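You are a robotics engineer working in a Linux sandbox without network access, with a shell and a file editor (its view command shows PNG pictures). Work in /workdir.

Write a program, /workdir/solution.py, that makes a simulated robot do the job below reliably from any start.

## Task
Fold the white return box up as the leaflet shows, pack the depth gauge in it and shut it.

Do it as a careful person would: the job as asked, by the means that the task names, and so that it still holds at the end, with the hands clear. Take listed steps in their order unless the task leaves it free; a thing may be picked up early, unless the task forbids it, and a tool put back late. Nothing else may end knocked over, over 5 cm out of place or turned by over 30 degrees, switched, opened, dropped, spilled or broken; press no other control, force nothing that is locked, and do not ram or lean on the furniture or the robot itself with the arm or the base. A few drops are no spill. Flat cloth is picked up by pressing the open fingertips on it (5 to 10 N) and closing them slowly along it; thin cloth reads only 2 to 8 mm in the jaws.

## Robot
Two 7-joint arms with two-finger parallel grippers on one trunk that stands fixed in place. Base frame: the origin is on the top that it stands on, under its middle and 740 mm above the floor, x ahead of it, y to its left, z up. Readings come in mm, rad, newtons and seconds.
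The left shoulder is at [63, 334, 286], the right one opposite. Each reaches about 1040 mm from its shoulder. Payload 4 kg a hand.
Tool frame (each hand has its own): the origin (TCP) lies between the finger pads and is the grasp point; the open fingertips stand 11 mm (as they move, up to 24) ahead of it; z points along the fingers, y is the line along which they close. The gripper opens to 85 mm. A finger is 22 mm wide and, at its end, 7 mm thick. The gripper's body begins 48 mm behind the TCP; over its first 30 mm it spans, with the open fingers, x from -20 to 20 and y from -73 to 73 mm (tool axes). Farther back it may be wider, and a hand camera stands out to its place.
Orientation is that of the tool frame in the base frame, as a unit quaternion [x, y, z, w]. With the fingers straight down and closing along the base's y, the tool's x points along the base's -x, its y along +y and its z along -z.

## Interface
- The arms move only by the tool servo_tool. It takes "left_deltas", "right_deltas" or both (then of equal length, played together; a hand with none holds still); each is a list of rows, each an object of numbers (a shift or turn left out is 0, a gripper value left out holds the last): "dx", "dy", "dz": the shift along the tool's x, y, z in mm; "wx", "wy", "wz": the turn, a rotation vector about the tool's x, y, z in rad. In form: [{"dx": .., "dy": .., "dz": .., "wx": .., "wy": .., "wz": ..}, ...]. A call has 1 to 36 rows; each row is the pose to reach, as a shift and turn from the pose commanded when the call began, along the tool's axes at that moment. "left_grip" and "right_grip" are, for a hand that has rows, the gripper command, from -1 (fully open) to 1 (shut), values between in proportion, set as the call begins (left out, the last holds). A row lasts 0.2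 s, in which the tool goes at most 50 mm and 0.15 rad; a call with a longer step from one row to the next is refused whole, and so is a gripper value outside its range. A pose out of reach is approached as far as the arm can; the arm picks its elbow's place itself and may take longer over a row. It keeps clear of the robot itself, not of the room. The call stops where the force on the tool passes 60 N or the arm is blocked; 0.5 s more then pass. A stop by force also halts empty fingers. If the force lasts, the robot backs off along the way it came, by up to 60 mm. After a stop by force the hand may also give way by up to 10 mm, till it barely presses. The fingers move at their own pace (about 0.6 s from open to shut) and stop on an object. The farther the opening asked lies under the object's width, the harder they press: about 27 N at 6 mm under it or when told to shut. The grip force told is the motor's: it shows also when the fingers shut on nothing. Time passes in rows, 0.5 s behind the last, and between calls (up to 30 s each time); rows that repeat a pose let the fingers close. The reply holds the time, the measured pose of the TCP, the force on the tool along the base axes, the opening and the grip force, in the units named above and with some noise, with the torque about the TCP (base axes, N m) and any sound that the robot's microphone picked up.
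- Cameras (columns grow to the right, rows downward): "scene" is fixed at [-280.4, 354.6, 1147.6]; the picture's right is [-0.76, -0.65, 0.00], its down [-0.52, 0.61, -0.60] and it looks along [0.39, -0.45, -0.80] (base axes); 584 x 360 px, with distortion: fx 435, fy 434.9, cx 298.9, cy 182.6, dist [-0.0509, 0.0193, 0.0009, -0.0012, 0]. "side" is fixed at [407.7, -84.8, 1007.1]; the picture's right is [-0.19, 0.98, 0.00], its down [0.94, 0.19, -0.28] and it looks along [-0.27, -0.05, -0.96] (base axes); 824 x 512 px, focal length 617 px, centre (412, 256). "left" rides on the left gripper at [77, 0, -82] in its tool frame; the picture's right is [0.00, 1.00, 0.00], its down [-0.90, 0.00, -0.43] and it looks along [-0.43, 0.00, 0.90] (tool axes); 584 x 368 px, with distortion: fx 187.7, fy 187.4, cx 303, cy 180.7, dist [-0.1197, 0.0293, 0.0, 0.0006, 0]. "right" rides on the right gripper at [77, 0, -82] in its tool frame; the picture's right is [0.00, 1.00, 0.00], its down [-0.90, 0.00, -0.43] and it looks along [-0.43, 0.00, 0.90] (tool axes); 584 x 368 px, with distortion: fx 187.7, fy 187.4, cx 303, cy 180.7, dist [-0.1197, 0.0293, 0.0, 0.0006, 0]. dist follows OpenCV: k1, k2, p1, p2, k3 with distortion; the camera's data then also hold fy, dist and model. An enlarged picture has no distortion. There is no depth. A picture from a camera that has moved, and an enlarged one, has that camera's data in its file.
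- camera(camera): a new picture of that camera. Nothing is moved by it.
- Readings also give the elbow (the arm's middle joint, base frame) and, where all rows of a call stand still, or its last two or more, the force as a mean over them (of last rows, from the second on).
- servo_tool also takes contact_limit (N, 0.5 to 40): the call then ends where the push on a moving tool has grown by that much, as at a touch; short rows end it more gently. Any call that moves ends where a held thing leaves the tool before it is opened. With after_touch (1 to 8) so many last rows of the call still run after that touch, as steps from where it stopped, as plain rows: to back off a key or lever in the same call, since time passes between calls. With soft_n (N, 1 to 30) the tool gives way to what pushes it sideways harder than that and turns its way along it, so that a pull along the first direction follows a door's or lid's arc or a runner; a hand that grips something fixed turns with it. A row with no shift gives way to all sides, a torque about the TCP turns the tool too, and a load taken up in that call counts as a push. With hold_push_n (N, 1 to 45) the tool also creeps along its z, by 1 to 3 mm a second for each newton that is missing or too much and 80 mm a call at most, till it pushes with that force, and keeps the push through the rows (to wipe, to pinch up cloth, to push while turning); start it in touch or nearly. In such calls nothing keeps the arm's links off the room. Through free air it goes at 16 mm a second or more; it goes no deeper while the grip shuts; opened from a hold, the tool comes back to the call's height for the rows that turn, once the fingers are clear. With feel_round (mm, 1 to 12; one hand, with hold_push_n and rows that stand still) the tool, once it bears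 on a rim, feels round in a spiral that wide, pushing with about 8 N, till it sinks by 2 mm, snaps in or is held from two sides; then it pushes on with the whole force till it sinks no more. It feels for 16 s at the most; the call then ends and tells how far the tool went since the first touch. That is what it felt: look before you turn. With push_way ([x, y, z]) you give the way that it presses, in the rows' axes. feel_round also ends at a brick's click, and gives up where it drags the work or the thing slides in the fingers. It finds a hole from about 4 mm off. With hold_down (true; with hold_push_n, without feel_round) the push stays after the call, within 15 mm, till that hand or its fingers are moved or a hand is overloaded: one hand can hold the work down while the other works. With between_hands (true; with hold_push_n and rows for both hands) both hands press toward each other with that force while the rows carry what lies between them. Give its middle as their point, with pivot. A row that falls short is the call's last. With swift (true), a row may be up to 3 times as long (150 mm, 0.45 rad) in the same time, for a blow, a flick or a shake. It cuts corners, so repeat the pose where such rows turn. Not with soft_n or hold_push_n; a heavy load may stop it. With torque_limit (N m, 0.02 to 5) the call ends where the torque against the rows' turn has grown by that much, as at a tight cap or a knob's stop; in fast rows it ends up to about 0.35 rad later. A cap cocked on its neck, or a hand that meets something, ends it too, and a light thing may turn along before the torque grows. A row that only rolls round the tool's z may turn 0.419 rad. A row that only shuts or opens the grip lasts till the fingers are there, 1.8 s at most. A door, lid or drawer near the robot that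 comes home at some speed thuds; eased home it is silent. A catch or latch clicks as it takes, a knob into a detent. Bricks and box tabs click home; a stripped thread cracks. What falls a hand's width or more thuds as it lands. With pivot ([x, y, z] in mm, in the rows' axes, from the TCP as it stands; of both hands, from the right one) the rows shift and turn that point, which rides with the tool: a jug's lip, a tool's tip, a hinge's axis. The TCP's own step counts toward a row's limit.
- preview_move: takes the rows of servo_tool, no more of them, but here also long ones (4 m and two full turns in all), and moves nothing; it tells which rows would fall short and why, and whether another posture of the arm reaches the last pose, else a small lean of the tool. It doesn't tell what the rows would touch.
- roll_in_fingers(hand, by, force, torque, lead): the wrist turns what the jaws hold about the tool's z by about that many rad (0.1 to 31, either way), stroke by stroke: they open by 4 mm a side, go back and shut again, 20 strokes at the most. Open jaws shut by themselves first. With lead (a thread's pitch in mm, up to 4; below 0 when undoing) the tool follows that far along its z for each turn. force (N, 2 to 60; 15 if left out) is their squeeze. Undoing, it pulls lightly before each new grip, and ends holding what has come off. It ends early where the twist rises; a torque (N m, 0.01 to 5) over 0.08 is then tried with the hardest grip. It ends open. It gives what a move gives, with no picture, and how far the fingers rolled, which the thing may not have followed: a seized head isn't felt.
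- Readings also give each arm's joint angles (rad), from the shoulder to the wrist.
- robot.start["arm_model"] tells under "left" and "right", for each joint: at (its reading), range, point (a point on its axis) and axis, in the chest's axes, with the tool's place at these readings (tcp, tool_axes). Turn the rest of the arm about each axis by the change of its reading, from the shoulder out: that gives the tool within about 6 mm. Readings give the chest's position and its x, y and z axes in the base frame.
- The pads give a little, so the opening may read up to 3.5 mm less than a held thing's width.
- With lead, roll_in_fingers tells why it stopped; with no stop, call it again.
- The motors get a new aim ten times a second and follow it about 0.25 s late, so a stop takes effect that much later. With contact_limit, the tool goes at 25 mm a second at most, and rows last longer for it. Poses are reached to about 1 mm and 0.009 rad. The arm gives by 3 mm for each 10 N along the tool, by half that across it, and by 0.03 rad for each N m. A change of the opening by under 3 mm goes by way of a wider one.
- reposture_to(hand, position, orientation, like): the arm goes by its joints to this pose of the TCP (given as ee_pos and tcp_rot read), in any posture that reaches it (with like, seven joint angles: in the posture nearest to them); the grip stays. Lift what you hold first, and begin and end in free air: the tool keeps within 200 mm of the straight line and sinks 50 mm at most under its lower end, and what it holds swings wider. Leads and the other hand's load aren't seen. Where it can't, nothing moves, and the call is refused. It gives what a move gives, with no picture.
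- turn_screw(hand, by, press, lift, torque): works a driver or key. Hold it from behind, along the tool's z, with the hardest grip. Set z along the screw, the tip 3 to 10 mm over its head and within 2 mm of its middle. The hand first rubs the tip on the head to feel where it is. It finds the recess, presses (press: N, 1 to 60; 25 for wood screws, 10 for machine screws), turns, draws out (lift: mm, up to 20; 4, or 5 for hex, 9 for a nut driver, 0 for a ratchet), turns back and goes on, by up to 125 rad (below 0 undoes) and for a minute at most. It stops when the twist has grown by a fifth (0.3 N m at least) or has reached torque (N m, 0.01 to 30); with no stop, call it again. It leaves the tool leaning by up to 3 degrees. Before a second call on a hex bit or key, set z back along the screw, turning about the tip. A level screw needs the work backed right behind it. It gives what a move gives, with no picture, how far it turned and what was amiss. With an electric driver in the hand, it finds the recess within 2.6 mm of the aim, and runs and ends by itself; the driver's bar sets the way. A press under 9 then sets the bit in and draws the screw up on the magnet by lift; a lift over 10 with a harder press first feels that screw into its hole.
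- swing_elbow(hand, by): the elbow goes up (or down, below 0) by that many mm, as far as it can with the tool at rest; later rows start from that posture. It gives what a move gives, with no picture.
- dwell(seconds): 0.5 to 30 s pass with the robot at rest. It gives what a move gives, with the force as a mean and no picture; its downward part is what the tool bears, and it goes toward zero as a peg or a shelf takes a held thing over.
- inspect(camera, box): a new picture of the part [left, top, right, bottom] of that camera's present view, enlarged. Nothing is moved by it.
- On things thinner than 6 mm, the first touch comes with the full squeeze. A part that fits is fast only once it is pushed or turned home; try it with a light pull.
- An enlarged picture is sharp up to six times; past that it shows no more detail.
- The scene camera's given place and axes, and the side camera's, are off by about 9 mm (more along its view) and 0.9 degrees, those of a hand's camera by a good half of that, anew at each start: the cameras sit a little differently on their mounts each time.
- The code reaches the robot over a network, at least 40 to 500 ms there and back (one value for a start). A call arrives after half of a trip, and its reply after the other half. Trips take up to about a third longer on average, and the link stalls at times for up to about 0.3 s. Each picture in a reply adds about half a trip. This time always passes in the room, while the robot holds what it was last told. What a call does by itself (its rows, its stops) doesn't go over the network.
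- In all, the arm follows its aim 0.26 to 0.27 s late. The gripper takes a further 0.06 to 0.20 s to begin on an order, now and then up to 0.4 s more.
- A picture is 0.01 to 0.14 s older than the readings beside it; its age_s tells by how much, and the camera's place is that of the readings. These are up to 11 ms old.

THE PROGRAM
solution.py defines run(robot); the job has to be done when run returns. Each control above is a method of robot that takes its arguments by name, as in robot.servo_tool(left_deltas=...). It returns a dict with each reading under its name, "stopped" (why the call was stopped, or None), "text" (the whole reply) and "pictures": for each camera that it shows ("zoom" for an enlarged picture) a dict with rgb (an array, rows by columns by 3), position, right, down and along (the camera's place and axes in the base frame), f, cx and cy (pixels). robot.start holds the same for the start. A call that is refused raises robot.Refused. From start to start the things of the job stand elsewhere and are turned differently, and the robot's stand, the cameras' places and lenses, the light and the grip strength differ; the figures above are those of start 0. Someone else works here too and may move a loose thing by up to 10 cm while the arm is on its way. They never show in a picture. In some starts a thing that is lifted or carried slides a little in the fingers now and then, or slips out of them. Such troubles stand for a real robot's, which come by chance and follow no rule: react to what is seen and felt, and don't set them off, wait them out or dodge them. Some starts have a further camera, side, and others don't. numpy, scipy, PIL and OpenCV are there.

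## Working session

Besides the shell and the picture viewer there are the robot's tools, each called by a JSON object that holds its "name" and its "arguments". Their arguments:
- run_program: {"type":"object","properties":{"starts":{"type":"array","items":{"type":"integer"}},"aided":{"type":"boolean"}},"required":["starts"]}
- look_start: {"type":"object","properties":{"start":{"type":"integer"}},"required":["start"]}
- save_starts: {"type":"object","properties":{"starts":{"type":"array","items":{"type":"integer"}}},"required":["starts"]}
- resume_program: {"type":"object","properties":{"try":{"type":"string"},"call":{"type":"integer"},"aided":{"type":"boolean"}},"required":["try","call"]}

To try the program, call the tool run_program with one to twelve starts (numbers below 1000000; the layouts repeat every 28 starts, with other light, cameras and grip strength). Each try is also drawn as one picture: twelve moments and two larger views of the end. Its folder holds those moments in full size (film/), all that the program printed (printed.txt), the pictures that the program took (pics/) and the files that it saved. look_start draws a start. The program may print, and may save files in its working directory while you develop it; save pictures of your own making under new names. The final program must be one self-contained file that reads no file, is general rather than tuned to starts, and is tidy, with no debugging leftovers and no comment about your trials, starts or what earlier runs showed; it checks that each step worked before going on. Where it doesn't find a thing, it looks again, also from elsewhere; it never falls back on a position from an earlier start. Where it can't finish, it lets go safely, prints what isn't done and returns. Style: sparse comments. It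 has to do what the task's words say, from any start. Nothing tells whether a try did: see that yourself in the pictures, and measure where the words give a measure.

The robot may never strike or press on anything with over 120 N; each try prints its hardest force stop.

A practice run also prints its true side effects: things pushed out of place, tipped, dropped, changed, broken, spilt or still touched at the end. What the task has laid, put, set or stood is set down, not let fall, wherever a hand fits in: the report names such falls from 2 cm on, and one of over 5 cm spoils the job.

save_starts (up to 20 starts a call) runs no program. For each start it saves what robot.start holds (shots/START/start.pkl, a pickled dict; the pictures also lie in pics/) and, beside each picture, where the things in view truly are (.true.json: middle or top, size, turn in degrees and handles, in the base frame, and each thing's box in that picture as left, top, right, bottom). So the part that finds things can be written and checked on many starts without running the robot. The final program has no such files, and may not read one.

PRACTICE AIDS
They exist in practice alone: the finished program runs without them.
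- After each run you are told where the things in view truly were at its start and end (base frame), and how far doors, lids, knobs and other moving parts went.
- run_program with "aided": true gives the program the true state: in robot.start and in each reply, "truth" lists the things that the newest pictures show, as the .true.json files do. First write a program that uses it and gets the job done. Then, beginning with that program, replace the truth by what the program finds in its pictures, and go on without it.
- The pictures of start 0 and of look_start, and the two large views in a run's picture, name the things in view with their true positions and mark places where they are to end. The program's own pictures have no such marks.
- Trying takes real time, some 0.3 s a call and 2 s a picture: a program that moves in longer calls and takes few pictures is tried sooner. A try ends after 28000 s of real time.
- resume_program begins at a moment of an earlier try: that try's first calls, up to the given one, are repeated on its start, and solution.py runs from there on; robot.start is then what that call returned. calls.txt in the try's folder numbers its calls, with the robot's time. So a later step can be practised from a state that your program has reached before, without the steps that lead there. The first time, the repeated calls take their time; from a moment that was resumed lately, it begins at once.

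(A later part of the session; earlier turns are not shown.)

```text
truly, at the end (base frame, mm): white return box middle [258.0, 40.0, 2.0], turned -20.0 degrees; depth gauge middle [259.0, 41.0, 13.0], turned 160.0 degrees; white return box inside top [259.0, 41.0, 3.0], turned -20.0 degrees; white return box lid middle [260.0, 44.0, 38.0], turned to 92.0 degrees (shut 90.0, open 0.0); white return box wall top middle [239.0, -16.0, 41.0], turned to 87.2 degrees (shut 90.0, open 0.0); white return box inner wall middle [240.0, -12.0, 22.0], turned to 91.8 degrees (shut 90.0, open 0.0); white return box lid flap middle [241.0, -9.0, 20.0], turned to 88.3 degrees (shut 90.0, open 0.0); white return box back wall middle [279.0, 98.0, 21.0], turned to 90.6 degrees (shut 90.0, open 0.0); white return box front wall middle [238.0, -19.0, 21.0], turned to 89.2 degrees (shut 90.0, open 0.0); white return box right lid wing middle [333.0, 16.0, 24.0], turned to 87.0 degrees (shut 90.0, open 0.0); white return box left lid wing middle [186.0, 68.0, 24.0], turned to 87.0 degrees (shut 90.0, open 0.0); white return box right side middle [335.0, 12.0, 21.0], turned to 89.2 degrees (shut 90.0, open 0.0); white return box right back ear middle [334.0, 75.0, 21.0], turned to 90.0 degrees (shut 90.0, open 0.0); white return box right front ear middle [293.0, -35.0, 21.0], turned to 89.5 degrees (shut 90.0, open 0.0); white return box left back ear middle [222.0, 114.0, 21.0], turned to 90.0 degrees (shut 90.0, open 0.0); white return box left side middle [181.0, 67.0, 21.0], turned to 89.2 degrees (shut 90.0, open 0.0)
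truly, parts that move: white return box left front ear turns from 90 (shut) to 0 (open) degrees: -0 at the start, -71.3 to 149.7 on the way, 89.5 at the end; white return box inner wall turns from 90 (shut) to 0 (open) degrees: -0 at the start, -0 to 109.1 on the way, 91.8 at the end; white return box left side turns from 90 (shut) to 0 (open) degrees: 0 at the start, 0 to 158.7 on the way, 89.2 at the end; white return box wall top turns from 90 (shut) to 0 (open) degrees: -0 at the start, -0 to 139.4 on the way, 87.2 at the end; white return box front wall turns from 90 (shut) to 0 (open) degrees: -0 at the start, -0.1 to 90.7 on the way, 89.2 at the end; white return box left back ear turns from 90 (shut) to 0 (open) degrees: 0 at the start, -71.2 to 151.7 on the way, 90 at the end; white return box right front ear turns from 90 (shut) to 0 (open) degrees: -0 at the start, -70.9 to 150.7 on the way, 89.5 at the end; white return box back wall turns from 90 (shut) to 0 (open) degrees: -0 at the start, -0.2 to 90.7 on the way, 90.6 at the end
0 RIGHT SIDE t85 253,-36,102 l1 r12
  L3   rs 84/83 
1 LEFT SIDE t133 253,-37,102 r5 r11
  L6   ls 82/83 
  > 263,-100,160 off 
2 RIGHT EARS t214 263,-100,160 l2 r21
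  L11   rfe 84/82 rbe 81/82 
3 LEFT EARS t253 263,-101,160 r5 r20
  L14   lfe 82/82 lbe 81/83 
  > 263,-180,180 off 
4 TOP t323 263,-180,180 l1 r25
  L19   top 78/75 
5 FRONT WALL t373 262,-183,181 l1 r24
  L21n FAILED  
  L22   top 72/68 fro 43/44 
6 INNER WALL t414 262,-184,181 l1 r30
   heard click, click
  L25   inn 96/97 top 95/82 fro 88/89 
  > 141,-22,270 off 
7 LEFT WING t516 141,-22,270 l0 r26
  L30   lw 75/62 
8 RIGHT WING t556 141,-24,270 r3 r25
  L33   rw 61/62 
9 FLAP t596 140,-24,270 r5 r23
  L36   fla 67/66 
  > 241,-177,220 off 
10 LID OFF THE TABLE t690 241,-177,220 r5 r28
  L41   bac 23/24 
11 BACK WALL t726 241,-178,221 r5 r26
  L44   bac 47/47 lid 24/21 
12 DEPTH GAUGE t766 242,-179,221 l0 r30
  gauge 195,181,20 -> 239,-177,41
  > 262,43,341 off 
13 WINGS t861 262,43,341 l0 r21
  L52   bac 88/87 lw 85/84 lid 50/50 rw 85/84 
14 FLAP AND LID t913 256,36,340 l1 r10
  L55  [ 2.6 -1.6  0.6] bac 91/91 lid 91/92 fla 88/88 
The box is folded, packed and shut.
real 701 cpu 70 elbows 14 [87.3 39.2  1.8]

start 61: the program ran to its end; ended at 1006 s after 465 calls; force stops 0; side effects: none; picture: runs/079_start61/film.png
truly, at the start (base frame, mm): white return box middle [144.0, -106.0, 2.0], turned 93.0 degrees; depth gauge middle [183.0, 172.0, 10.0], turned 33.0 degrees; white return box inside top [142.0, -106.0, 3.0], turned 93.0 degrees; white return box inner wall middle [270.0, -99.0, 2.0], turned to 0.0 degrees (shut 90.0, open 0.0); white return box right front ear middle [221.0, 0.0, 2.0], turned to -0.0 degrees (shut 90.0, open 0.0); white return box wall top middle [248.0, -100.0, 2.0], turned to -0.0 degrees (shut 90.0, open 0.0); white return box front wall middle [225.0, -101.0, 2.0], turned to -0.0 degrees (shut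 90.0, open 0.0); white return box right side middle [138.0, -4.0, 2.0], turned to 0.0 degrees (shut 90.0, open 0.0); white return box left front ear middle [232.0, -202.0, 2.0], turned to -0.0 degrees (shut 90.0, open 0.0)
truly, at the end (base frame, mm): white return box middle [354.0, 224.0, 2.0], turned -150.0 degrees; depth gauge middle [358.0, 230.0, 13.0], turned 30.0 degrees; white return box inside top [355.0, 223.0, 3.0], turned -150.0 degrees; white return box lid middle [356.0, 220.0, 40.0], turned to 89.5 degrees (shut 90.0, open 0.0); white return box wall top middle [324.0, 275.0, 41.0], turned to 83.9 degrees (shut 90.0, open 0.0); white return box lid flap middle [328.0, 269.0, 25.0], turned to 90.8 degrees (shut 90.0, open 0.0); white return box back wall middle [385.0, 171.0, 21.0], turned to 90.6 degrees (shut 90.0, open 0.0); white return box inner wall middle [326.0, 271.0, 22.0], turned to 95.0 degrees (shut 90.0, open 0.0); white return box left lid wing middle [422.0, 261.0, 26.0], turned to 86.9 degrees (shut 90.0, open 0.0); white return box front wall middle [323.0, 278.0, 21.0], turned to 89.2 degrees (shut 90.0, open 0.0); white return box left back ear middle [435.0, 204.0, 21.0], turned to 90.0 degrees (shut 90.0, open 0.0); white return box right back ear middle [332.0, 144.0, 21.0], turned to 90.0 degrees (shut 90.0, open 0.0); white return box left side middle [425.0, 265.0, 21.0], turned to 88.8 degrees (shut 90.0, open 0.0); white return box right side middle [283.0, 183.0, 21.0], turned to 88.8 degrees (shut 90.0, open 0.0); white return box left front ear middle [374.0, 304.0, 21.0], turned to 89.5 degrees (shut 90.0, open 0.0); white return box right front ear middle [275.0, 246.0, 21.0], turned to 89.5 degrees (shut 90.0, open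 0.0)
truly, parts that move: white return box inner wall turns from 90 (shut) to 0 (open) degrees: 0 at the start, 0 to 110.1 on the way, 95 at the end; white return box right front ear turns from 90 (shut) to 0 (open) degrees: -0 at the start, -36 to 149.3 on the way, 89.5 at the end; white return box wall top turns from 90 (shut) to 0 (open) degrees: -0 at the start, -0 to 138.8 on the way, 83.9 at the end; white return box front wall turns from 90 (shut) to 0 (open) degrees: -0 at the start, -0.1 to 90.8 on the way, 89.2 at the end; white return box right side turns from 90 (shut) to 0 (open) degrees: 0 at the start, -0.1 to 149 on the way, 88.8 at the end; white return box left front ear turns from 90 (shut) to 0 (open) degrees: -0 at the start, -59.8 to 152.3 on the way, 89.5 at the end; white return box left side turns from 90 (shut) to 0 (open) degrees: 0 at the start, 0 to 155.7 on the way, 88.8 at the end; white return box left back ear turns from 90 (shut) to 0 (open) degrees: 0 at the start, -59.7 to 150.2 on the way, 90 at the end
  gauge 188,168,36 -> 350,350,90
  > 280,-28,35 off -20,12,15
  > 347,3,12 off 7,3,12
0 LEFT SIDE t181 347,3,12 l2 r29
  L8   ls 82/82 
1 RIGHT SIDE t241 348,3,12 l0 r30
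  L11   rs 80/80 
2 LEFT EARS t300 347,3,12 r4 r23
  L14   lfe 81/83 lbe 81/82 
3 RIGHT EARS t340 347,3,12 l0 r30
  L17   rfe 82/82 rbe 79/80 
4 TOP t381 347,3,12 r3 r8
  L20   top 77/75 
5 FRONT WALL t434 346,4,12 r3 r29
  L23   top 68/67 fro 42/43 
6 INNER WALL t478 346,5,12 r8 r28
   heard click, click
  L26   inn 96/98 top 82/81 fro 90/89 
7 LEFT WING t557 348,5,13 r4 r29
  L29   lw 56/60 
8 RIGHT WING t607 349,6,12 l0 r30
  L32   rw 55/58 
  gauge 347,344,90 -> 350,600,90
  > 341,140,-110 off 
  > 356,219,-149 off 
9 FLAP t748 356,219,-149 r3 r29
  L40   fla 69/68 
10 LID OFF THE TABLE t790 358,220,-149 r6 r28
  L43   bac 22/22 
11 BACK WALL t822 358,220,-150 r5 r28
  L46   bac 49/47 lid 19/21 
12 DEPTH GAUGE t860 358,220,-150 l0 r30
  gauge 353,600,90 -> 355,223,30
13 WINGS t907 358,219,-150 r3 r28
  L52  [-1.6  0.  -0. ] bac 89/89 lid 54/53 lw 85/85 rw 85/85 
14 FLAP AND LID t963 352,223,-150 r5 r28
  L55  [-2.4 -0.1 -0. ] bac 90/91 lid 91/90 fla 88/91 
The box is folded, packed and shut.
real 689 cpu 52 elbows 9 [77.2 41.1  1.5]

start 63: the program ran to its end; ended at 944 s after 474 calls; force stops 0; side effects: none; picture: runs/079_start63/film.png
truly, at the start (base frame, mm): white return box middle [190.0, -243.0, 2.0], turned -68.0 degrees; depth gauge middle [268.0, -431.0, 10.0], turned -139.0 degrees; white return box inside top [192.0, -243.0, 3.0], turned -68.0 degrees; leaflet middle [365.0, 59.0, 133.0], turned -42.0 degrees; white return box lid flap middle [403.0, -159.0, 2.0], turned to 0.0 degrees (shut 90.0, open 0.0); white return box left lid wing middle [305.0, -100.0, 2.0], turned to 0.0 degrees (shut 90.0, open 0.0); white return box lid middle [336.0, -186.0, 2.0], turned to -0.0 degrees (shut 90.0, open 0.0); white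 return box right back ear middle [302.0, -308.0, 2.0], turned to 0.0 degrees (shut 90.0, open 0.0); white return box right lid wing middle [372.0, -269.0, 2.0], turned to 0.0 degrees (shut 90.0, open 0.0); white return box right side middle [227.0, -337.0, 2.0], turned to 0.0 degrees (shut 90.0, open 0.0); white return box left back ear middle [228.0, -120.0, 2.0], turned to 0.0 degrees (shut 90.0, open 0.0); white return box back wall middle [266.0, -213.0, 2.0], turned to -0.0 degrees (shut 90.0, open 0.0); white return box right front ear middle [151.0, -368.0, 2.0], turned to -0.0 degrees (shut 90.0, open 0.0)
truly, at the end (base frame, mm): white return box middle [406.0, -258.0, 2.0], turned 70.0 degrees; depth gauge middle [410.0, -261.0, 13.0], turned -110.0 degrees; white return box inside top [404.0, -258.0, 3.0], turned 70.0 degrees; white return box lid middle [402.0, -257.0, 40.0], turned to 89.9 degrees (shut 90.0, open 0.0); white return box wall top middle [461.0, -278.0, 41.0], turned to 83.3 degrees (shut 90.0, open 0.0); white return box lid flap middle [455.0, -276.0, 24.0], turned to 90.4 degrees (shut 90.0, open 0.0); white return box back wall middle [348.0, -237.0, 21.0], turned to 90.6 degrees (shut 90.0, open 0.0); white return box inner wall middle [457.0, -277.0, 22.0], turned to 95.5 degrees (shut 90.0, open 0.0); white return box right lid wing middle [431.0, -185.0, 26.0], turned to 86.9 degrees (shut 90.0, open 0.0); white return box front wall middle [464.0, -280.0, 21.0], turned to 89.2 degrees (shut 90.0, open 0.0); white return box left lid wing middle [377.0, -331.0, 26.0], turned to 86.9 degrees (shut 90.0, open 0.0); white return box right back ear middle [372.0, -182.0, 21.0], turned to 90.0 degrees (shut 90.0, open 0.0); white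 return box right side middle [434.0, -181.0, 21.0], turned to 88.9 degrees (shut 90.0, open 0.0); white return box left back ear middle [331.0, -294.0, 21.0], turned to 90.0 degrees (shut 90.0, open 0.0); white return box left side middle [378.0, -335.0, 21.0], turned to 88.9 degrees (shut 90.0, open 0.0); white return box left front ear middle [441.0, -333.0, 21.0], turned to 89.5 degrees (shut 90.0, open 0.0)
truly, parts that move: white return box lid flap turns from 90 (shut) to 0 (open) degrees: 0 at the start, 0 to 127.5 on the way, 90.4 at the end; white return box left lid wing turns from 90 (shut) to 0 (open) degrees: 0 at the start, 0 to 117.9 on the way, 86.9 at the end; white return box lid turns from 90 (shut) to 0 (open) degrees: -0 at the start, -1.8 to 89.9 on the way, 89.9 at the end; white return box right back ear turns from 90 (shut) to 0 (open) degrees: 0 at the start, -46.6 to 151.4 on the way, 90 at the end; white return box right lid wing turns from 90 (shut) to 0 (open) degrees: 0 at the start, 0 to 114.2 on the way, 86.9 at the end; white return box right side turns from 90 (shut) to 0 (open) degrees: 0 at the start, 0 to 151.8 on the way, 88.9 at the end; white return box left back ear turns from 90 (shut) to 0 (open) degrees: 0 at the start, -37.4 to 149.9 on the way, 90 at the end; white return box back wall turns from 90 (shut) to 0 (open) degrees: -0 at the start, -0.4 to 90.7 on the way, 90.6 at the end
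  gauge 268,-420,228 -> 400,-650,180
  > 212,-287,-127 off -108,-7,63
  > 270,-278,-171 off -70,2,29
  > 358,-286,-207 off -2,14,3
0 LEFT SIDE t171 359,-285,-207 r3 r25
  L10   ls 81/80 
1 RIGHT SIDE t223 357,-284,-206 l2 r25
  L13   rs 70/81 
2 LEFT EARS t262 359,-287,-205 r5 r28
  L16   lbe 79/82 lfe 81/81 
  > 359,-296,-80 off 
  > 363,-401,-30 off 
3 RIGHT EARS t356 363,-401,-30 r5 r28
  L23   rbe 80/82 rfe 81/81 
4 TOP t399 363,-399,-30 r4 r29
  L26  [ 1.6 -2.4 -0.2] top 67/77 
5 FRONT WALL t455 365,-398,-30 r4 r29
  L29   fro 45/44 top 60/65 
6 INNER WALL t497 365,-393,-30 r7 r28
   heard click, click
  L32   fro 90/89 top 0/80 inn 96/98 
7 LEFT WING t551 364,-388,-30 l2 r19
  L35   lw 47/49 
8 RIGHT WING t603 366,-391,-29 r3 r29
  L38  [-1.1  1.8 -0.3] rw 57/61 
  > 341,-360,20 off 
  > 399,-259,70 off 
9 FLAP t698 399,-259,70 l2 r29
  L45   fla 68/68 
10 LID OFF THE TABLE t740 400,-260,70 l2 r18
  L48   bac 25/25 
11 BACK WALL t770 400,-259,69 l2 r19
  L51   lid 18/21 bac 49/46 
12 DEPTH GAUGE t805 399,-260,69 r0 r20
  gauge 400,-656,180 -> 403,-260,249
13 WINGS t852 399,-259,69 l1 r19
  L57   lw 85/85 lid 53/54 rw 85/86 bac 91/89 
14 FLAP AND LID t904 405,-256,70 l2 r29
  L60  [ 0.6  3.  -0.3] fla 88/90 lid 91/90 bac 91/91 
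The box is folded, packed and shut.
real 662 cpu 56 elbows 11 [73.  37.5  1.4]

start 64: the program ran to its end; ended at 1141 s after 507 calls; force stops 0; side effects: none; picture: runs/079_start64/film.png
truly, at the start (base frame, mm): white return box middle [192.0, 88.0, 2.0], turned -13.0 degrees; depth gauge middle [314.0, -98.0, 10.0], turned -61.0 degrees; white return box inside top [193.0, 90.0, 3.0], turned -13.0 degrees; leaflet middle [519.0, 96.0, 133.0], turned -94.0 degrees; white return box right front ear middle [273.0, -14.0, 2.0], turned to -0.0 degrees (shut 90.0, open 0.0); white return box right side middle [291.0, 66.0, 2.0], turned to 0.0 degrees (shut 90.0, open 0.0); white return box right lid wing middle [317.0, 224.0, 2.0], turned to 0.0 degrees (shut 90.0, open 0.0); white return box right back ear middle [308.0, 145.0, 2.0], turned to 0.0 degrees (shut 90.0, open 0.0); white return box inner wall middle [165.0, -35.0, 2.0], turned to 0.0 degrees (shut 90.0, open 0.0); white return box wall top middle [169.0, -13.0, 2.0], turned to -0.0 degrees (shut 90.0, open 0.0); white return box front wall middle [174.0, 9.0, 2.0], turned to -0.0 degrees (shut 90.0, open 0.0); white return box lid flap middle [243.0, 312.0, 2.0], turned to 0.0 degrees (shut 90.0, open 0.0); white return box lid middle [227.0, 242.0, 2.0], turned to -0.0 degrees (shut 90.0, open 0.0); white return box back wall middle [210.0, 168.0, 2.0], turned to -0.0 degrees (shut 90.0, open 0.0); white return box left lid wing middle [139.0, 264.0, 2.0], turned to 0.0 degrees (shut 90.0, open 0.0)
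truly, at the end (base frame, mm): white return box middle [360.0, -247.0, 2.0], turned -91.0 degrees; depth gauge middle [350.0, -252.0, 13.0], turned -99.0 degrees; white return box inside top [362.0, -247.0, 3.0], turned -91.0 degrees; white return box lid middle [364.0, -247.0, 38.0], turned to 91.8 degrees (shut 90.0, open 0.0); white return box wall top middle [301.0, -246.0, 41.0], turned to 83.4 degrees (shut 90.0, open 0.0); white return box inner wall middle [305.0, -246.0, 22.0], turned to 95.5 degrees (shut 90.0, open 0.0); white return box lid flap middle [308.0, -246.0, 20.0], turned to 88.5 degrees (shut 90.0, open 0.0); white return box back wall middle [421.0, -248.0, 21.0], turned to 90.6 degrees (shut 90.0, open 0.0); white return box front wall middle [298.0, -246.0, 21.0], turned to 89.2 degrees (shut 90.0, open 0.0); white return box left lid wing middle [364.0, -170.0, 24.0], turned to 87.0 degrees (shut 90.0, open 0.0); white return box right lid wing middle [361.0, -325.0, 24.0], turned to 87.0 degrees (shut 90.0, open 0.0); white return box left back ear middle [419.0, -189.0, 21.0], turned to 90.5 degrees (shut 90.0, open 0.0); white return box left side middle [361.0, -166.0, 21.0], turned to 89.2 degrees (shut 90.0, open 0.0); white return box right back ear middle [417.0, -308.0, 21.0], turned to 90.2 degrees (shut 90.0, open 0.0); white return box right side middle [359.0, -329.0, 21.0], turned to 89.2 degrees (shut 90.0, open 0.0); white return box left front ear middle [302.0, -189.0, 21.0], turned to 89.5 degrees (shut 90.0, open 0.0)
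truly, parts that move: white return box right front ear turns from 90 (shut) to 0 (open) degrees: -0 at the start, -61.3 to 152.8 on the way, 89.5 at the end; white return box right side turns from 90 (shut) to 0 (open) degrees: 0 at the start, -0.1 to 156.1 on the way, 89.2 at the end; white return box right lid wing turns from 90 (shut) to 0 (open) degrees: 0 at the start, 0 to 110 on the way, 87 at the end; white return box right back ear turns from 90 (shut) to 0 (open) degrees: 0 at the start, -61.3 to 149.5 on the way, 90.2 at the end; white return box inner wall turns from 90 (shut) to 0 (open) degrees: 0 at the start, 0 to 109 on the way, 95.5 at the end; white return box wall top turns from 90 (shut) to 0 (open) degrees: -0 at the start, -0 to 138.9 on the way, 83.4 at the end; white return box front wall turns from 90 (shut) to 0 (open) degrees: -0 at the start, -0 to 90.7 on the way, 89.2 at the end; white return box lid flap turns from 90 (shut) to 0 (open) degrees: 0 at the start, 0 to 122 on the way, 88.5 at the end
  gauge 308,-88,300 -> 300,450,270
  > 201,-66,6 off -19,54,-14
  > 272,-232,36 off -48,8,-44
  > 332,-314,104 off -48,-14,-36
  > 376,-307,130 off -4,-7,-10
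0 LEFT SIDE t230 377,-307,130 r4 r22
  L12   ls 83/80 
1 RIGHT SIDE t283 374,-304,131 l0 r12
  L15   rs 81/82 
2 LEFT EARS t326 377,-307,132 r3 r19
  L18   lbe 78/82 lfe 82/83 
  > 363,-358,11 off 
  > 383,-382,-30 off 
3 RIGHT EARS t431 383,-382,-30 r5 r28
  L25   rfe 82/84 rbe 82/82 
4 TOP t480 382,-380,-30 r4 r29
  L28   top 66/75 
5 FRONT WALL t540 380,-377,-30 r4 r19
  L30n FAILED  
  L31   top 67/67 fro 44/43 
6 INNER WALL t587 381,-375,-30 r7 r18
   heard click, click
  L34   inn 96/99 top 82/80 fro 88/89 
7 LEFT WING t645 380,-372,-30 l2 r19
  L37  [ 1.5 -0.6  0.6] lw 44/48 
8 RIGHT WING t702 385,-376,-28 r3 r19
  L40   rw 50/58 
  > 341,-302,-100 off 
  > 300,-259,-120 off 
9 FLAP t803 300,-259,-120 r3 r29
  L47   fla 75/65 
10 LID OFF THE TABLE t850 298,-258,-120 r5 r25
  L50   bac 14/16 
11 BACK WALL t890 294,-261,-123 r5 r28
  L53   lid 20/20 bac 46/46 
12 DEPTH GAUGE t928 294,-261,-123 l0 r25
  gauge 297,447,270 -> 291,-259,237
  > 360,-242,-90 off 
13 WINGS t1018 360,-242,-90 r3 r27
  L61   rw 85/86 lid 52/54 bac 91/89 lw 85/85 
14 FLAP AND LID t1079 355,-247,-90 r5 r24
  L64  [1.5 2.  0.3] fla 88/88 lid 91/92 bac 93/91 
The box is folded, packed and shut.
real 805 cpu 78 elbows 11 [99.7 29.5  2. ]

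start 65: the program ran to its end; ended at 1081 s after 511 calls; force stops 0; side effects: none; picture: runs/079_start65/film.png
truly, at the start (base frame, mm): white return box middle [170.0, -157.0, 2.0], turned 54.0 degrees; depth gauge middle [199.0, 141.0, 10.0], turned -130.0 degrees; white return box inside top [169.0, -156.0, 3.0], turned 54.0 degrees; white return box right front ear middle [296.0, -124.0, 2.0], turned to -0.0 degrees (shut 90.0, open 0.0); white return box inner wall middle [273.0, -231.0, 2.0], turned to 0.0 degrees (shut 90.0, open 0.0); white return box wall top middle [254.0, -218.0, 2.0], turned to -0.0 degrees (shut 90.0, open 0.0); white return box left front ear middle [178.0, -287.0, 2.0], turned to -0.0 degrees (shut 90.0, open 0.0); white return box right side middle [229.0, -75.0, 2.0], turned to 0.0 degrees (shut 90.0, open 0.0); white return box front wall middle [236.0, -205.0, 2.0], turned to -0.0 degrees (shut 90.0, open 0.0)
truly, at the end (base frame, mm): white return box middle [259.0, 37.0, 2.0], turned -20.0 degrees; depth gauge middle [262.0, 35.0, 13.0], turned -21.0 degrees; white return box inside top [259.0, 38.0, 3.0], turned -20.0 degrees; white return box lid middle [260.0, 41.0, 39.0], turned to 91.4 degrees (shut 90.0, open 0.0); white return box wall top middle [238.0, -18.0, 41.0], turned to 84.2 degrees (shut 90.0, open 0.0); white return box lid flap middle [241.0, -12.0, 21.0], turned to 88.9 degrees (shut 90.0, open 0.0); white return box inner wall middle [240.0, -15.0, 22.0], turned to 94.7 degrees (shut 90.0, open 0.0); white return box back wall middle [280.0, 94.0, 21.0], turned to 90.6 degrees (shut 90.0, open 0.0); white return box front wall middle [237.0, -21.0, 21.0], turned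 to 89.2 degrees (shut 90.0, open 0.0); white return box right lid wing middle [332.0, 12.0, 24.0], turned to 87.0 degrees (shut 90.0, open 0.0); white return box left lid wing middle [187.0, 66.0, 24.0], turned to 87.0 degrees (shut 90.0, open 0.0); white return box right back ear middle [335.0, 70.0, 21.0], turned to 90.0 degrees (shut 90.0, open 0.0); white return box right side middle [335.0, 8.0, 21.0], turned to 89.1 degrees (shut 90.0, open 0.0); white return box left back ear middle [223.0, 112.0, 21.0], turned to 90.0 degrees (shut 90.0, open 0.0); white return box left side middle [182.0, 65.0, 21.0], turned to 89.1 degrees (shut 90.0, open 0.0); white return box left front ear middle [184.0, 2.0, 21.0], turned to 89.5 degrees (shut 90.0, open 0.0)
truly, parts that move: white return box right front ear turns from 90 (shut) to 0 (open) degrees: -0 at the start, -68.6 to 150.8 on the way, 89.5 at the end; white return box inner wall turns from 90 (shut) to 0 (open) degrees: 0 at the start, 0 to 108 on the way, 94.7 at the end; white return box wall top turns from 90 (shut) to 0 (open) degrees: -0 at the start, -0 to 137.8 on the way, 84.2 at the end; white return box left front ear turns from 90 (shut) to 0 (open) degrees: -0 at the start, -66 to 151.2 on the way, 89.5 at the end; white return box right side turns from 90 (shut) to 0 (open) degrees: 0 at the start, -0.1 to 158.2 on the way, 89.1 at the end; white return box front wall turns from 90 (shut) to 0 (open) degrees: -0 at the start, -0.1 to 90.8 on the way, 89.2 at the end; white return box left side turns from 90 (shut) to 0 (open) degrees: 0 at the start, 0 to 157.5 on the way, 89.1 at the end; white return box back wall turns from 90 (shut) to 0 (open) degrees: -0 at the start, -0.3 to 90.7 on the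 way, 90.6 at the end
  gauge 204,140,228 -> 250,300,270
  > 231,-78,122 off -9,-18,-18
  > 247,-77,130 off 7,-17,-10
   elbow r 174 -> 80 1.6s
0 LEFT SIDE t174 248,-77,130 r3 r26
  L8   ls 82/82 
1 RIGHT SIDE t226 247,-77,130 l0 r15
  L11   rs 82/82 
  > 241,-157,10 off 
  > 263,-102,-20 off 
2 RIGHT EARS t328 263,-102,-20 r5 r18
  L18   rfe 82/82 rbe 80/79 
3 LEFT EARS t369 264,-101,-20 l2 r10
  L21   lfe 83/82 lbe 80/81 
  gauge 247,297,270 -> 250,-500,270
  > 256,121,-10 off 
  > 257,141,0 off 
4 TOP t504 257,141,0 r5 r25
  L29   top 75/74 
5 FRONT WALL t547 256,143,-0 r5 r25
  L31n FAILED [-0.8  2.2 -0.1] 
  L32   top 67/66 fro 45/44 
6 INNER WALL t585 256,143,-0 r8 r22
   heard click, click
  L35   inn 96/98 top 82/81 fro 89/89 
  > 137,-2,-90 off 
7 LEFT WING t670 137,-2,-90 l0 r23
  L40   lw 57/60 
8 RIGHT WING t708 136,-4,-90 r3 r21
  L43   rw 52/62 
9 FLAP t743 134,-2,-90 l0 r14
  L46   fla 66/67 
  > 239,198,-50 off 
10 LID OFF THE TABLE t843 239,198,-50 l3 r19
  L51   bac 24/24 
11 BACK WALL t875 240,197,-50 l1 r18
  L54   bac 48/47 lid 21/21 
12 DEPTH GAUGE t912 241,198,-50 r0 r18
  gauge 253,-497,270 -> 238,196,310
  > 261,40,-20 off 
13 WINGS t989 261,40,-20 l0 r17
  L62   bac 89/89 rw 85/85 lid 54/54 lw 85/85 
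14 FLAP AND LID t1037 258,35,-20 l1 r11
  L65  [ 1.5 -2.  -0.5] bac 89/91 lid 91/91 fla 88/89 
The box is folded, packed and shut.
real 787 cpu 80 elbows 11 [89.6 49.   1.4]

start 66: the program ran to its end; ended at 934 s after 417 calls; force stops 0; side effects: none; picture: runs/079_start66/film.png
truly, at the start (base frame, mm): white return box middle [283.0, -125.0, 2.0], turned 61.0 degrees; depth gauge middle [203.0, 146.0, 10.0], turned -55.0 degrees; white return box inside top [282.0, -124.0, 3.0], turned 61.0 degrees; white return box inner wall middle [394.0, -186.0, 2.0], turned to -0.0 degrees (shut 90.0, open 0.0); white return box wall top middle [375.0, -176.0, 2.0], turned to -0.0 degrees (shut 90.0, open 0.0); white return box left front ear middle [307.0, -253.0, 2.0], turned to -0.0 degrees (shut 90.0, open 0.0); white return box front wall middle [355.0, -165.0, 2.0], turned to -0.0 degrees (shut 90.0, open 0.0); white return box right front ear middle [404.0, -77.0, 2.0], turned to -0.0 degrees (shut 90.0, open 0.0); white return box right side middle [332.0, -37.0, 2.0], turned to 0.0 degrees (shut 90.0, open 0.0); white return box left side middle [235.0, -214.0, 2.0], turned to 0.0 degrees (shut 90.0, open 0.0); white return box right back ear middle [262.0, 2.0, 2.0], turned to 0.0 degrees (shut 90.0, open 0.0); white return box left back ear middle [164.0, -175.0, 2.0], turned to 0.0 degrees (shut 90.0, open 0.0); white return box back wall middle [212.0, -86.0, 2.0], turned to -0.0 degrees (shut 90.0, open 0.0)
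truly, at the end (base frame, mm): white return box middle [298.0, -48.0, 2.0], turned -170.0 degrees; depth gauge middle [300.0, -42.0, 13.0], turned -170.0 degrees; white return box inside top [298.0, -50.0, 3.0], turned -170.0 degrees; white return box lid middle [299.0, -53.0, 39.0], turned to 91.3 degrees (shut 90.0, open 0.0); white return box wall top middle [288.0, 10.0, 41.0], turned to 83.8 degrees (shut 90.0, open 0.0); white return box back wall middle [309.0, -109.0, 21.0], turned to 90.6 degrees (shut 90.0, open 0.0); white return box lid flap middle [289.0, 3.0, 22.0], turned to 89.1 degrees (shut 90.0, open 0.0); white return box inner wall middle [288.0, 6.0, 22.0], turned to 95.1 degrees (shut 90.0, open 0.0); white return box right lid wing middle [222.0, -64.0, 24.0], turned to 87.0 degrees (shut 90.0, open 0.0); white return box front wall middle [287.0, 13.0, 21.0], turned to 89.2 degrees (shut 90.0, open 0.0); white return box left lid wing middle [375.0, -37.0, 24.0], turned to 87.0 degrees (shut 90.0, open 0.0); white return box right back ear middle [250.0, -116.0, 21.0], turned to 90.0 degrees (shut 90.0, open 0.0); white return box right side middle [217.0, -62.0, 21.0], turned to 89.1 degrees (shut 90.0, open 0.0); white return box left back ear middle [367.0, -95.0, 21.0], turned to 90.0 degrees (shut 90.0, open 0.0); white return box right front ear middle [231.0, -1.0, 21.0], turned to 89.5 degrees (shut 90.0, open 0.0); white return box left side middle [378.0, -34.0, 21.0], turned to 89.1 degrees (shut 90.0, open 0.0)
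truly, parts that move: white return box inner wall turns from 90 (shut) to 0 (open) degrees: -0 at the start, -0 to 109.5 on the way, 95.1 at the end; white return box wall top turns from 90 (shut) to 0 (open) degrees: -0 at the start, -0 to 141.1 on the way, 83.8 at the end; white return box left front ear turns from 90 (shut) to 0 (open) degrees: -0 at the start, -71.3 to 147.3 on the way, 89.5 at the end; white return box front wall turns from 90 (shut) to 0 (open) degrees: -0 at the start, -0.1 to 90.7 on the way, 89.2 at the end; white return box right front ear turns from 90 (shut) to 0 (open) degrees: -0 at the start, -59.9 to 152.1 on the way, 89.5 at the end; white return box right side turns from 90 (shut) to 0 (open) degrees: 0 at the start, 0 to 155.6 on the way, 89.1 at the end; white return box left side turns from 90 (shut) to 0 (open) degrees: 0 at the start, -0.1 to 158.7 on the way, 89.1 at the end; white return box right back ear turns from 90 (shut) to 0 (open) degrees: 0 at the start, -59.9 to 150.2 on the way, 90 at the end
  gauge 196,140,312 -> 300,450,360
  > 320,-20,74 off 0,-20,-16
0 RIGHT SIDE t169 321,-19,74 l1 r22
  L6   rs 83/82 
1 LEFT SIDE t218 320,-21,74 r3 r22
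  L9   ls 84/83 
2 RIGHT EARS t262 319,-20,73 l1 r22
  L12   rfe 82/83 rbe 81/82 
3 LEFT EARS t305 320,-19,73 r3 r6
  L15   lfe 81/80 lbe 81/82 
  > 300,-19,171 off 
4 TOP t393 300,-19,171 l1 r30
  L20  [-1.8 -0.5  1.2] top 74/76 
5 FRONT WALL t442 298,-21,171 l1 r30
  L22n FAILED  
  L23   top 73/72 fro 41/40 
6 INNER WALL t485 298,-20,171 l4 r29
   heard click, click
  L26   inn 96/97 top 82/82 fro 89/89 
7 LEFT WING t539 299,-21,170 r5 r28
  L29   lw 58/61 
8 RIGHT WING t588 295,-22,172 l2 r29
  L32   rw 57/60 
  > 300,-56,190 off 
9 FLAP t654 300,-56,190 r5 r28
  L37   fla 72/71 
10 LID OFF THE TABLE t704 300,-56,190 r5 r28
  L40   bac 26/26 
11 BACK WALL t739 300,-54,190 r5 r28
  L43   bac 47/47 lid 22/22 
12 DEPTH GAUGE t779 301,-56,190 l0 r30
  gauge 300,450,0 -> 301,-50,-170
13 WINGS t828 301,-55,190 r3 r20
  L49   bac 89/89 lw 85/86 rw 85/85 lid 55/54 
14 FLAP AND LID t885 298,-52,190 r3 r29
  L52   bac 91/91 lid 91/91 fla 88/89 
The box is folded, packed and shut.
real 627 cpu 60 elbows 9 [104.5  37.4   1.9]

start 68: the program ran to its end; ended at 1419 s after 560 calls; force stops 0; side effects: none; picture: runs/079_start68/film.png
truly, at the start (base frame, mm): white return box middle [175.0, -203.0, 2.0], turned 171.0 degrees; depth gauge middle [207.0, 17.0, 10.0], turned -107.0 degrees; white return box inside top [175.0, -204.0, 3.0], turned 171.0 degrees; white return box left front ear middle [288.0, -137.0, 2.0], turned to -0.0 degrees (shut 90.0, open 0.0); white return box inner wall middle [195.0, -78.0, 2.0], turned to 0.0 degrees (shut 90.0, open 0.0); white return box wall top middle [192.0, -100.0, 2.0], turned to -0.0 degrees (shut 90.0, open 0.0); white return box front wall middle [188.0, -122.0, 2.0], turned to -0.0 degrees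 (shut 90.0, open 0.0); white return box left side middle [275.0, -219.0, 2.0], turned to 0.0 degrees (shut 90.0, open 0.0); white return box right front ear middle [89.0, -105.0, 2.0], turned to -0.0 degrees (shut 90.0, open 0.0); white return box left back ear middle [262.0, -298.0, 2.0], turned to 0.0 degrees (shut 90.0, open 0.0); white return box back wall middle [162.0, -283.0, 2.0], turned to -0.0 degrees (shut 90.0, open 0.0); white return box right side middle [75.0, -187.0, 2.0], turned to 0.0 degrees (shut 90.0, open 0.0); white return box left lid wing middle [240.0, -375.0, 2.0], turned to 0.0 degrees (shut 90.0, open 0.0); white return box lid flap middle [139.0, -429.0, 2.0], turned to 0.0 degrees (shut 90.0, open 0.0)
truly, at the end (base frame, mm): white return box middle [255.0, 33.0, 2.0], turned -21.0 degrees; depth gauge middle [254.0, 29.0, 13.0], turned -20.0 degrees; white return box inside top [256.0, 34.0, 3.0], turned -21.0 degrees; white return box lid middle [257.0, 37.0, 38.0], turned to 92.1 degrees (shut 90.0, open 0.0); white return box wall top middle [235.0, -22.0, 41.0], turned to 85.6 degrees (shut 90.0, open 0.0); white return box back wall middle [277.0, 90.0, 21.0], turned to 90.6 degrees (shut 90.0, open 0.0); white return box inner wall middle [236.0, -19.0, 22.0], turned to 93.3 degrees (shut 90.0, open 0.0); white return box lid flap middle [237.0, -16.0, 20.0], turned to 88.2 degrees (shut 90.0, open 0.0); white return box front wall middle [234.0, -25.0, 21.0], turned to 89.2 degrees (shut 90.0, open 0.0); white return box right lid wing middle [329.0, 8.0, 24.0], turned to 87.1 degrees (shut 90.0, open 0.0); white return box left lid wing middle [184.0, 63.0, 24.0], turned to 87.0 degrees (shut 90.0, open 0.0); white return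 box left back ear middle [220.0, 108.0, 21.0], turned to 90.0 degrees (shut 90.0, open 0.0); white return box right side middle [332.0, 4.0, 21.0], turned to 89.3 degrees (shut 90.0, open 0.0); white return box left side middle [179.0, 61.0, 21.0], turned to 89.3 degrees (shut 90.0, open 0.0); white return box right front ear middle [289.0, -42.0, 21.0], turned to 89.5 degrees (shut 90.0, open 0.0); white return box left front ear middle [181.0, -2.0, 21.0], turned to 89.5 degrees (shut 90.0, open 0.0)
truly, parts that move: white return box left front ear turns from 90 (shut) to 0 (open) degrees: -0 at the start, -68.8 to 149.2 on the way, 89.5 at the end; white return box inner wall turns from 90 (shut) to 0 (open) degrees: 0 at the start, 0 to 105.3 on the way, 93.3 at the end; white return box wall top turns from 90 (shut) to 0 (open) degrees: -0 at the start, -0 to 143.2 on the way, 85.6 at the end; white return box front wall turns from 90 (shut) to 0 (open) degrees: -0 at the start, -0.1 to 90.8 on the way, 89.2 at the end; white return box left side turns from 90 (shut) to 0 (open) degrees: 0 at the start, 0 to 158.1 on the way, 89.3 at the end; white return box right front ear turns from 90 (shut) to 0 (open) degrees: -0 at the start, -71.8 to 149.1 on the way, 89.5 at the end; white return box left back ear turns from 90 (shut) to 0 (open) degrees: 0 at the start, -68.8 to 148 on the way, 90 at the end; white return box back wall turns from 90 (shut) to 0 (open) degrees: -0 at the start, -0.4 to 90.7 on the way, 90.6 at the end
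  gauge 204,24,252 -> 250,300,270
  > 193,-117,155 off -27,-37,25
  > 207,-94,150 off -13,-14,10
  > 221,-83,134 off 
0 LEFT SIDE t226 220,-84,134 r3 r14
  L10   ls 82/84 
1 RIGHT SIDE t288 220,-84,134 l0 r10
  L13   rs 85/84 
  > 281,-104,90 off 
2 RIGHT EARS t365 281,-104,90 l1 r18
  L18   rfe 82/82 rbe 83/85 
  gauge 250,300,270 -> 250,-500,270
  > 244,62,190 off 
  > 263,81,200 off 
3 LEFT EARS t542 263,81,200 l1 r20
  L26   lfe 82/82 lbe 82/81 
  > 260,-141,180 off 
4 TOP t627 260,-141,180 l1 r29
  L31   top 75/78 
5 FRONT WALL t696 259,-143,180 l1 r28
  L33n FAILED  
  L34   top 74/73 fro 40/42 
6 INNER WALL t743 259,-144,180 l1 r25
  L37   inn 50/14 top 70/78 fro 49/47 
6 INNER WALL t809 260,-141,180 l1 r25
  L38  [1.  1.5 0.1] inn 50/14 
  L39n   inn 50/14 
   heard click, click
  L40  [ 1.8  0.6 -0.6] inn 96/98 top 82/80 fro 87/89 
  > 137,1,271 off 
7 LEFT WING t918 137,1,271 l0 r23
  L45   lw 50/59 
8 RIGHT WING t966 137,-1,271 r3 r22
  L48   rw 59/62 
9 FLAP t1014 136,1,271 l0 r15
  L51   fla 66/68 
  > 242,177,320 off 
10 LID OFF THE TABLE t1130 242,177,320 l3 r23
  L56   bac 25/26 
11 BACK WALL t1178 242,176,319 l1 r24
  L58n FAILED  
  L59   bac 48/47 lid 22/22 
12 DEPTH GAUGE t1220 242,178,319 r0 r24
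  gauge 259,-500,270 -> 238,174,319
  > 260,40,340 off 
13 WINGS t1308 260,40,340 l0 r15
  L67   lw 85/85 bac 89/89 lid 54/54 rw 85/86 
14 FLAP AND LID t1366 257,36,339 l1 r9
  L70  [ 4.  -1.6  0.2] fla 88/88 bac 91/91 lid 91/92 
The box is folded, packed and shut.
real 919 cpu 89 elbows 13 [94.3 39.9  2. ]

start 69: the program ran to its end; ended at 1162 s after 467 calls; force stops 0; side effects: none; picture: runs/079_start69/film.png
truly, at the start (base frame, mm): white return box middle [214.0, -122.0, 2.0], turned 78.0 degrees; depth gauge middle [177.0, 107.0, 10.0], turned 15.0 degrees; white return box inside top [212.0, -121.0, 3.0], turned 78.0 degrees; white return box right front ear middle [315.0, -40.0, 2.0], turned to -0.0 degrees (shut 90.0, open 0.0); white return box right side middle [235.0, -23.0, 2.0], turned to 0.0 degrees (shut 90.0, open 0.0); white return box inner wall middle [338.0, -148.0, 2.0], turned to -0.0 degrees (shut 90.0, open 0.0); white return box wall top middle [316.0, -143.0, 2.0], turned to -0.0 degrees (shut 90.0, open 0.0); white return box front wall middle [293.0, -139.0, 2.0], turned to -0.0 degrees (shut 90.0, open 0.0); white return box right back ear middle [156.0, -6.0, 2.0], turned to 0.0 degrees (shut 90.0, open 0.0); white return box left front ear middle [273.0, -237.0, 2.0], turned to -0.0 degrees (shut 90.0, open 0.0); white return box back wall middle [134.0, -105.0, 2.0], turned to -0.0 degrees (shut 90.0, open 0.0); white return box left side middle [193.0, -220.0, 2.0], turned to 0.0 degrees (shut 90.0, open 0.0); white return box right lid wing middle [77.0, 1.0, 2.0], turned to 0.0 degrees (shut 90.0, open 0.0); white return box lid middle [60.0, -89.0, 2.0], turned to -0.0 degrees (shut 90.0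, open 0.0); white return box left back ear middle [114.0, -203.0, 2.0], turned to 0.0 degrees (shut 90.0, open 0.0)
truly, at the end (base frame, mm): white return box middle [258.0, 36.0, 2.0], turned -21.0 degrees; depth gauge middle [260.0, 35.0, 13.0], turned -24.0 degrees; white return box inside top [259.0, 38.0, 3.0], turned -21.0 degrees; white return box lid middle [260.0, 41.0, 38.0], turned to 92.1 degrees (shut 90.0, open 0.0); white return box wall top middle [237.0, -18.0, 41.0], turned to 84.8 degrees (shut 90.0, open 0.0); white return box inner wall middle [239.0, -15.0, 22.0], turned to 94.1 degrees (shut 90.0, open 0.0); white return box back wall middle [281.0, 94.0, 21.0], turned to 90.6 degrees (shut 90.0, open 0.0); white return box lid flap middle [240.0, -12.0, 20.0], turned to 88.2 degrees (shut 90.0, open 0.0); white return box front wall middle [236.0, -21.0, 21.0], turned to 89.2 degrees (shut 90.0, open 0.0); white return box right lid wing middle [332.0, 11.0, 24.0], turned to 87.1 degrees (shut 90.0, open 0.0); white return box left lid wing middle [187.0, 67.0, 24.0], turned to 87.0 degrees (shut 90.0, open 0.0); white return box right back ear middle [335.0, 69.0, 21.0], turned to 90.0 degrees (shut 90.0, open 0.0); white return box right side middle [334.0, 7.0, 21.0], turned to 89.6 degrees (shut 90.0, open 0.0); white return box left back ear middle [224.0, 112.0, 21.0], turned to 90.0 degrees (shut 90.0, open 0.0); white return box left side middle [182.0, 66.0, 21.0], turned to 89.3 degrees (shut 90.0, open 0.0); white return box right front ear middle [291.0, -39.0, 21.0], turned to 89.5 degrees (shut 90.0, open 0.0)
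truly, parts that move: white return box right front ear turns from 90 (shut) to 0 (open) degrees: -0 at the start, -71.1 to 147.1 on the way, 89.5 at the end; white return box right side turns from 90 (shut) to 0 (open) degrees: 0 at the start, -0.1 to 158.7 on the way, 89.6 at the end; white return box inner wall turns from 90 (shut) to 0 (open) degrees: -0 at the start, -0 to 109.5 on the way, 94.1 at the end; white return box wall top turns from 90 (shut) to 0 (open) degrees: -0 at the start, -0 to 138.8 on the way, 84.8 at the end; white return box front wall turns from 90 (shut) to 0 (open) degrees: -0 at the start, -0 to 90.7 on the way, 89.2 at the end; white return box right back ear turns from 90 (shut) to 0 (open) degrees: 0 at the start, -71.1 to 151.6 on the way, 90 at the end; white return box left front ear turns from 90 (shut) to 0 (open) degrees: -0 at the start, -70.9 to 153 on the way, 89.5 at the end; white return box back wall turns from 90 (shut) to 0 (open) degrees: -0 at the start, -0.2 to 90.7 on the way, 90.6 at the end
  gauge 172,100,12 -> 250,-500,-90
  > 272,-67,97 off -8,-7,-3
0 LEFT SIDE t167 271,-67,97 r3 r13
  L6  [ 1.6 -0.   0.4] ls 82/83 
1 RIGHT SIDE t220 271,-66,96 l1 r14
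  L9   rs 85/84 
2 RIGHT EARS t265 270,-67,97 l1 r5
  L12   rfe 79/81 rbe 83/83 
  > 263,78,201 off 
3 LEFT EARS t361 263,78,201 l1 r18
  L17   lfe 84/84 lbe 82/82 
  > 263,-140,190 off 
  > 263,-160,180 off 
4 TOP t463 263,-160,180 l1 r27
  L24   top 77/75 
5 FRONT WALL t529 262,-162,181 l1 r26
  L26n FAILED  
  L27   top 73/70 fro 42/43 
6 INNER WALL t573 261,-161,180 l1 r28
   elbow l 96 -> 84 1.5s
   heard click, click
  L30  [ 6.3 -0.5 -1.1] inn 96/98 top 82/80 fro 89/89 
  > 135,25,271 off -5,5,1
7 LEFT WING t683 135,25,271 l0 r20
  L35   lw 58/62 
8 RIGHT WING t729 134,21,271 r5 r19
  L38   rw 59/62 
9 FLAP t774 133,24,271 l1 r18
  L41  [ 1.7  0.9 -0.5] fla 65/67 
  > 243,175,321 off 
10 LID OFF THE TABLE t885 243,175,321 l3 r21
  L46   bac 25/25 
11 BACK WALL t926 242,175,320 l1 r22
  L49   bac 48/47 lid 21/22 
12 DEPTH GAUGE t968 242,176,320 r0 r21
  gauge 256,-488,270 -> 239,173,320
  > 262,39,341 off 
13 WINGS t1055 262,39,341 l0 r19
  L57   bac 90/90 rw 85/87 lid 53/54 lw 85/86 
14 FLAP AND LID t1111 257,34,339 l1 r6
  L60  [ 2.7 -0.8 -0.3] bac 91/91 lid 91/92 fla 88/88 
The box is folded, packed and shut.
real 803 cpu 84 elbows 13 [76.3 45.1  1.7]

start 70: the program ran to its end; ended at 1278 s after 557 calls; force stops 0; side effects: none; picture: runs/079_start70/film.png
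truly, at the start (base frame, mm): white return box middle [257.0, -402.0, 2.0], turned 19.0 degrees; depth gauge middle [533.0, -582.0, 10.0], turned 10.0 degrees; white return box inside top [256.0, -400.0, 3.0], turned 19.0 degrees; leaflet middle [458.0, -96.0, 133.0], turned -37.0 degrees; white return box right front ear middle [379.0, -447.0, 2.0], turned to -0.0 degrees (shut 90.0, open 0.0); white return box inner wall middle [298.0, -522.0, 2.0], turned to 0.0 degrees (shut 90.0, open 0.0); white return box wall top middle [291.0, -500.0, 2.0], turned to -0.0 degrees (shut 90.0, open 0.0); white return box front wall middle [283.0, -479.0, 2.0], turned to -0.0 degrees (shut 90.0, open 0.0); white return box right side middle [352.0, -369.0, 2.0], turned to 0.0 degrees (shut 90.0, open 0.0); white return box left front ear middle [188.0, -513.0, 2.0], turned to -0.0 degrees (shut 90.0, open 0.0); white return box right lid wing middle [291.0, -221.0, 2.0], turned to 0.0 degrees (shut 90.0, open 0.0); white return box right back ear middle [326.0, -293.0, 2.0], turned to 0.0 degrees (shut 90.0, open 0.0); white return box left side middle [161.0, -435.0, 2.0], turned to 0.0 degrees (shut 90.0, open 0.0); white return box back wall middle [230.0, -325.0, 2.0], turned to -0.0 degrees (shut 90.0, open 0.0); white return box lid flap middle [182.0, -186.0, 2.0], turned to 0.0 degrees (shut 90.0, open 0.0); white return box lid middle [206.0, -253.0, 2.0], turned to -0.0 degrees (shut 90.0, open 0.0)
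truly, at the end (base frame, mm): white return box middle [350.0, -324.0, 2.0], turned 60.0 degrees; depth gauge middle [341.0, -326.0, 13.0], turned 65.0 degrees; white return box inside top [348.0, -323.0, 3.0], turned 60.0 degrees; white return box lid middle [346.0, -322.0, 40.0], turned to 89.9 degrees (shut 90.0, open 0.0); white return box wall top middle [400.0, -354.0, 41.0], turned to 85.8 degrees (shut 90.0, open 0.0); white return box lid flap middle [394.0, -350.0, 24.0], turned to 90.4 degrees (shut 90.0, open 0.0); white return box back wall middle [297.0, -293.0, 21.0], turned to 90.6 degrees (shut 90.0, open 0.0); white return box inner wall middle [397.0, -352.0, 22.0], turned to 93.2 degrees (shut 90.0, open 0.0); white return box right lid wing middle [387.0, -256.0, 26.0], turned to 86.9 degrees (shut 90.0, open 0.0); white return box left lid wing middle [309.0, -390.0, 26.0], turned to 87.0 degrees (shut 90.0, open 0.0); white return box front wall middle [403.0, -355.0, 21.0], turned to 89.2 degrees (shut 90.0, open 0.0); white return box right side middle [391.0, -253.0, 21.0], turned to 88.9 degrees (shut 90.0, open 0.0); white return box left side middle [309.0, -395.0, 21.0], turned to 89.3 degrees (shut 90.0, open 0.0); white return box right front ear middle [429.0, -304.0, 21.0], turned to 89.5 degrees (shut 90.0, open 0.0); white return box left front ear middle [371.0, -403.0, 21.0], turned to 89.5 degrees (shut 90.0, open 0.0); leaflet middle [458.0, -96.0, 133.0], turned -37.0 degrees
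truly, parts that move: white return box right front ear turns from 90 (shut) to 0 (open) degrees: -0 at the start, -64.1 to 147.6 on the way, 89.5 at the end; white return box inner wall turns from 90 (shut) to 0 (open) degrees: 0 at the start, 0 to 113.3 on the way, 93.2 at the end; white return box wall top turns from 90 (shut) to 0 (open) degrees: -0 at the start, -0.1 to 137.2 on the way, 85.8 at the end; white return box front wall turns from 90 (shut) to 0 (open) degrees: -0 at the start, -0 to 90.7 on the way, 89.2 at the end; white return box right side turns from 90 (shut) to 0 (open) degrees: 0 at the start, 0 to 157 on the way, 88.9 at the end; white return box left front ear turns from 90 (shut) to 0 (open) degrees: -0 at the start, -56 to 153.6 on the way, 89.5 at the end; white return box right lid wing turns from 90 (shut) to 0 (open) degrees: 0 at the start, 0 to 107.9 on the way, 86.9 at the end; white return box right back ear turns from 90 (shut) to 0 (open) degrees: 0 at the start, -64.1 to 150.8 on the way, 90 at the end
  > 361,-389,78 off 1,11,-32
0 LEFT SIDE t93 361,-388,78 r4 r19
  L5   ls 82/82 
  > 321,-361,130 off 
1 RIGHT SIDE t182 321,-361,130 l2 r20
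  L10   rs 82/83 
2 LEFT EARS t230 321,-363,132 r3 r28
  L13   lfe 83/84 lbe 82/84 
  gauge 532,-582,10 -> 150,100,90
  > 403,-441,260 off 
3 RIGHT EARS t371 403,-441,260 r4 r29
  L19   rfe 82/81 rbe 81/83 
  > 342,-483,310 off 
  > 303,-459,330 off 
4 TOP t472 303,-459,330 r4 r24
  L26   top 79/74 
5 FRONT WALL t526 303,-455,330 r4 r25
  L29   top 75/70 fro 42/43 
6 INNER WALL t574 303,-454,330 r7 r24
   heard click, click
  L32  [ 0.8 -1.9  0.4] inn 96/99 top 95/80 fro 88/89 
7 LEFT WING t633 303,-452,330 l2 r18
  L35   lw 52/62 
8 RIGHT WING t691 307,-457,332 r5 r25
  L38   rw 55/58 
  > 303,-420,290 off 
  > 302,-363,259 off 
  > 301,-318,240 off 
9 FLAP t817 301,-318,240 r5 r28
  L47   fla 66/67 
  > 280,-282,220 off 
10 LID OFF THE TABLE t901 280,-282,220 r5 r27
  L52   bac 22/22 
11 BACK WALL t938 279,-281,220 r3 r21
  L55   bac 46/47 lid 22/21 
12 DEPTH GAUGE t978 280,-281,220 l0 r22
  gauge 153,94,100 -> 276,-278,221
  > 278,-278,100 off 
  > 341,-320,60 off 
13 WINGS t1100 341,-320,60 l1 r13
  L65   rw 58/58 bac 50/50 lid 31/31 lw 79/63 
13 WINGS t1162 346,-322,59 l1 r9
  L68   rw 85/86 bac 88/88 lid 60/59 lw 85/86 
14 FLAP AND LID t1223 349,-323,60 l2 r25
  L71   bac 92/91 lid 91/90 fla 88/90 
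The box is folded, packed and shut.
real 904 cpu 75 elbows 13 [76.5 32.7  1.8]

start 72: the program ran to its end; ended at 1062 s after 539 calls; force stops 0; side effects: none; picture: runs/079_start72/film.png
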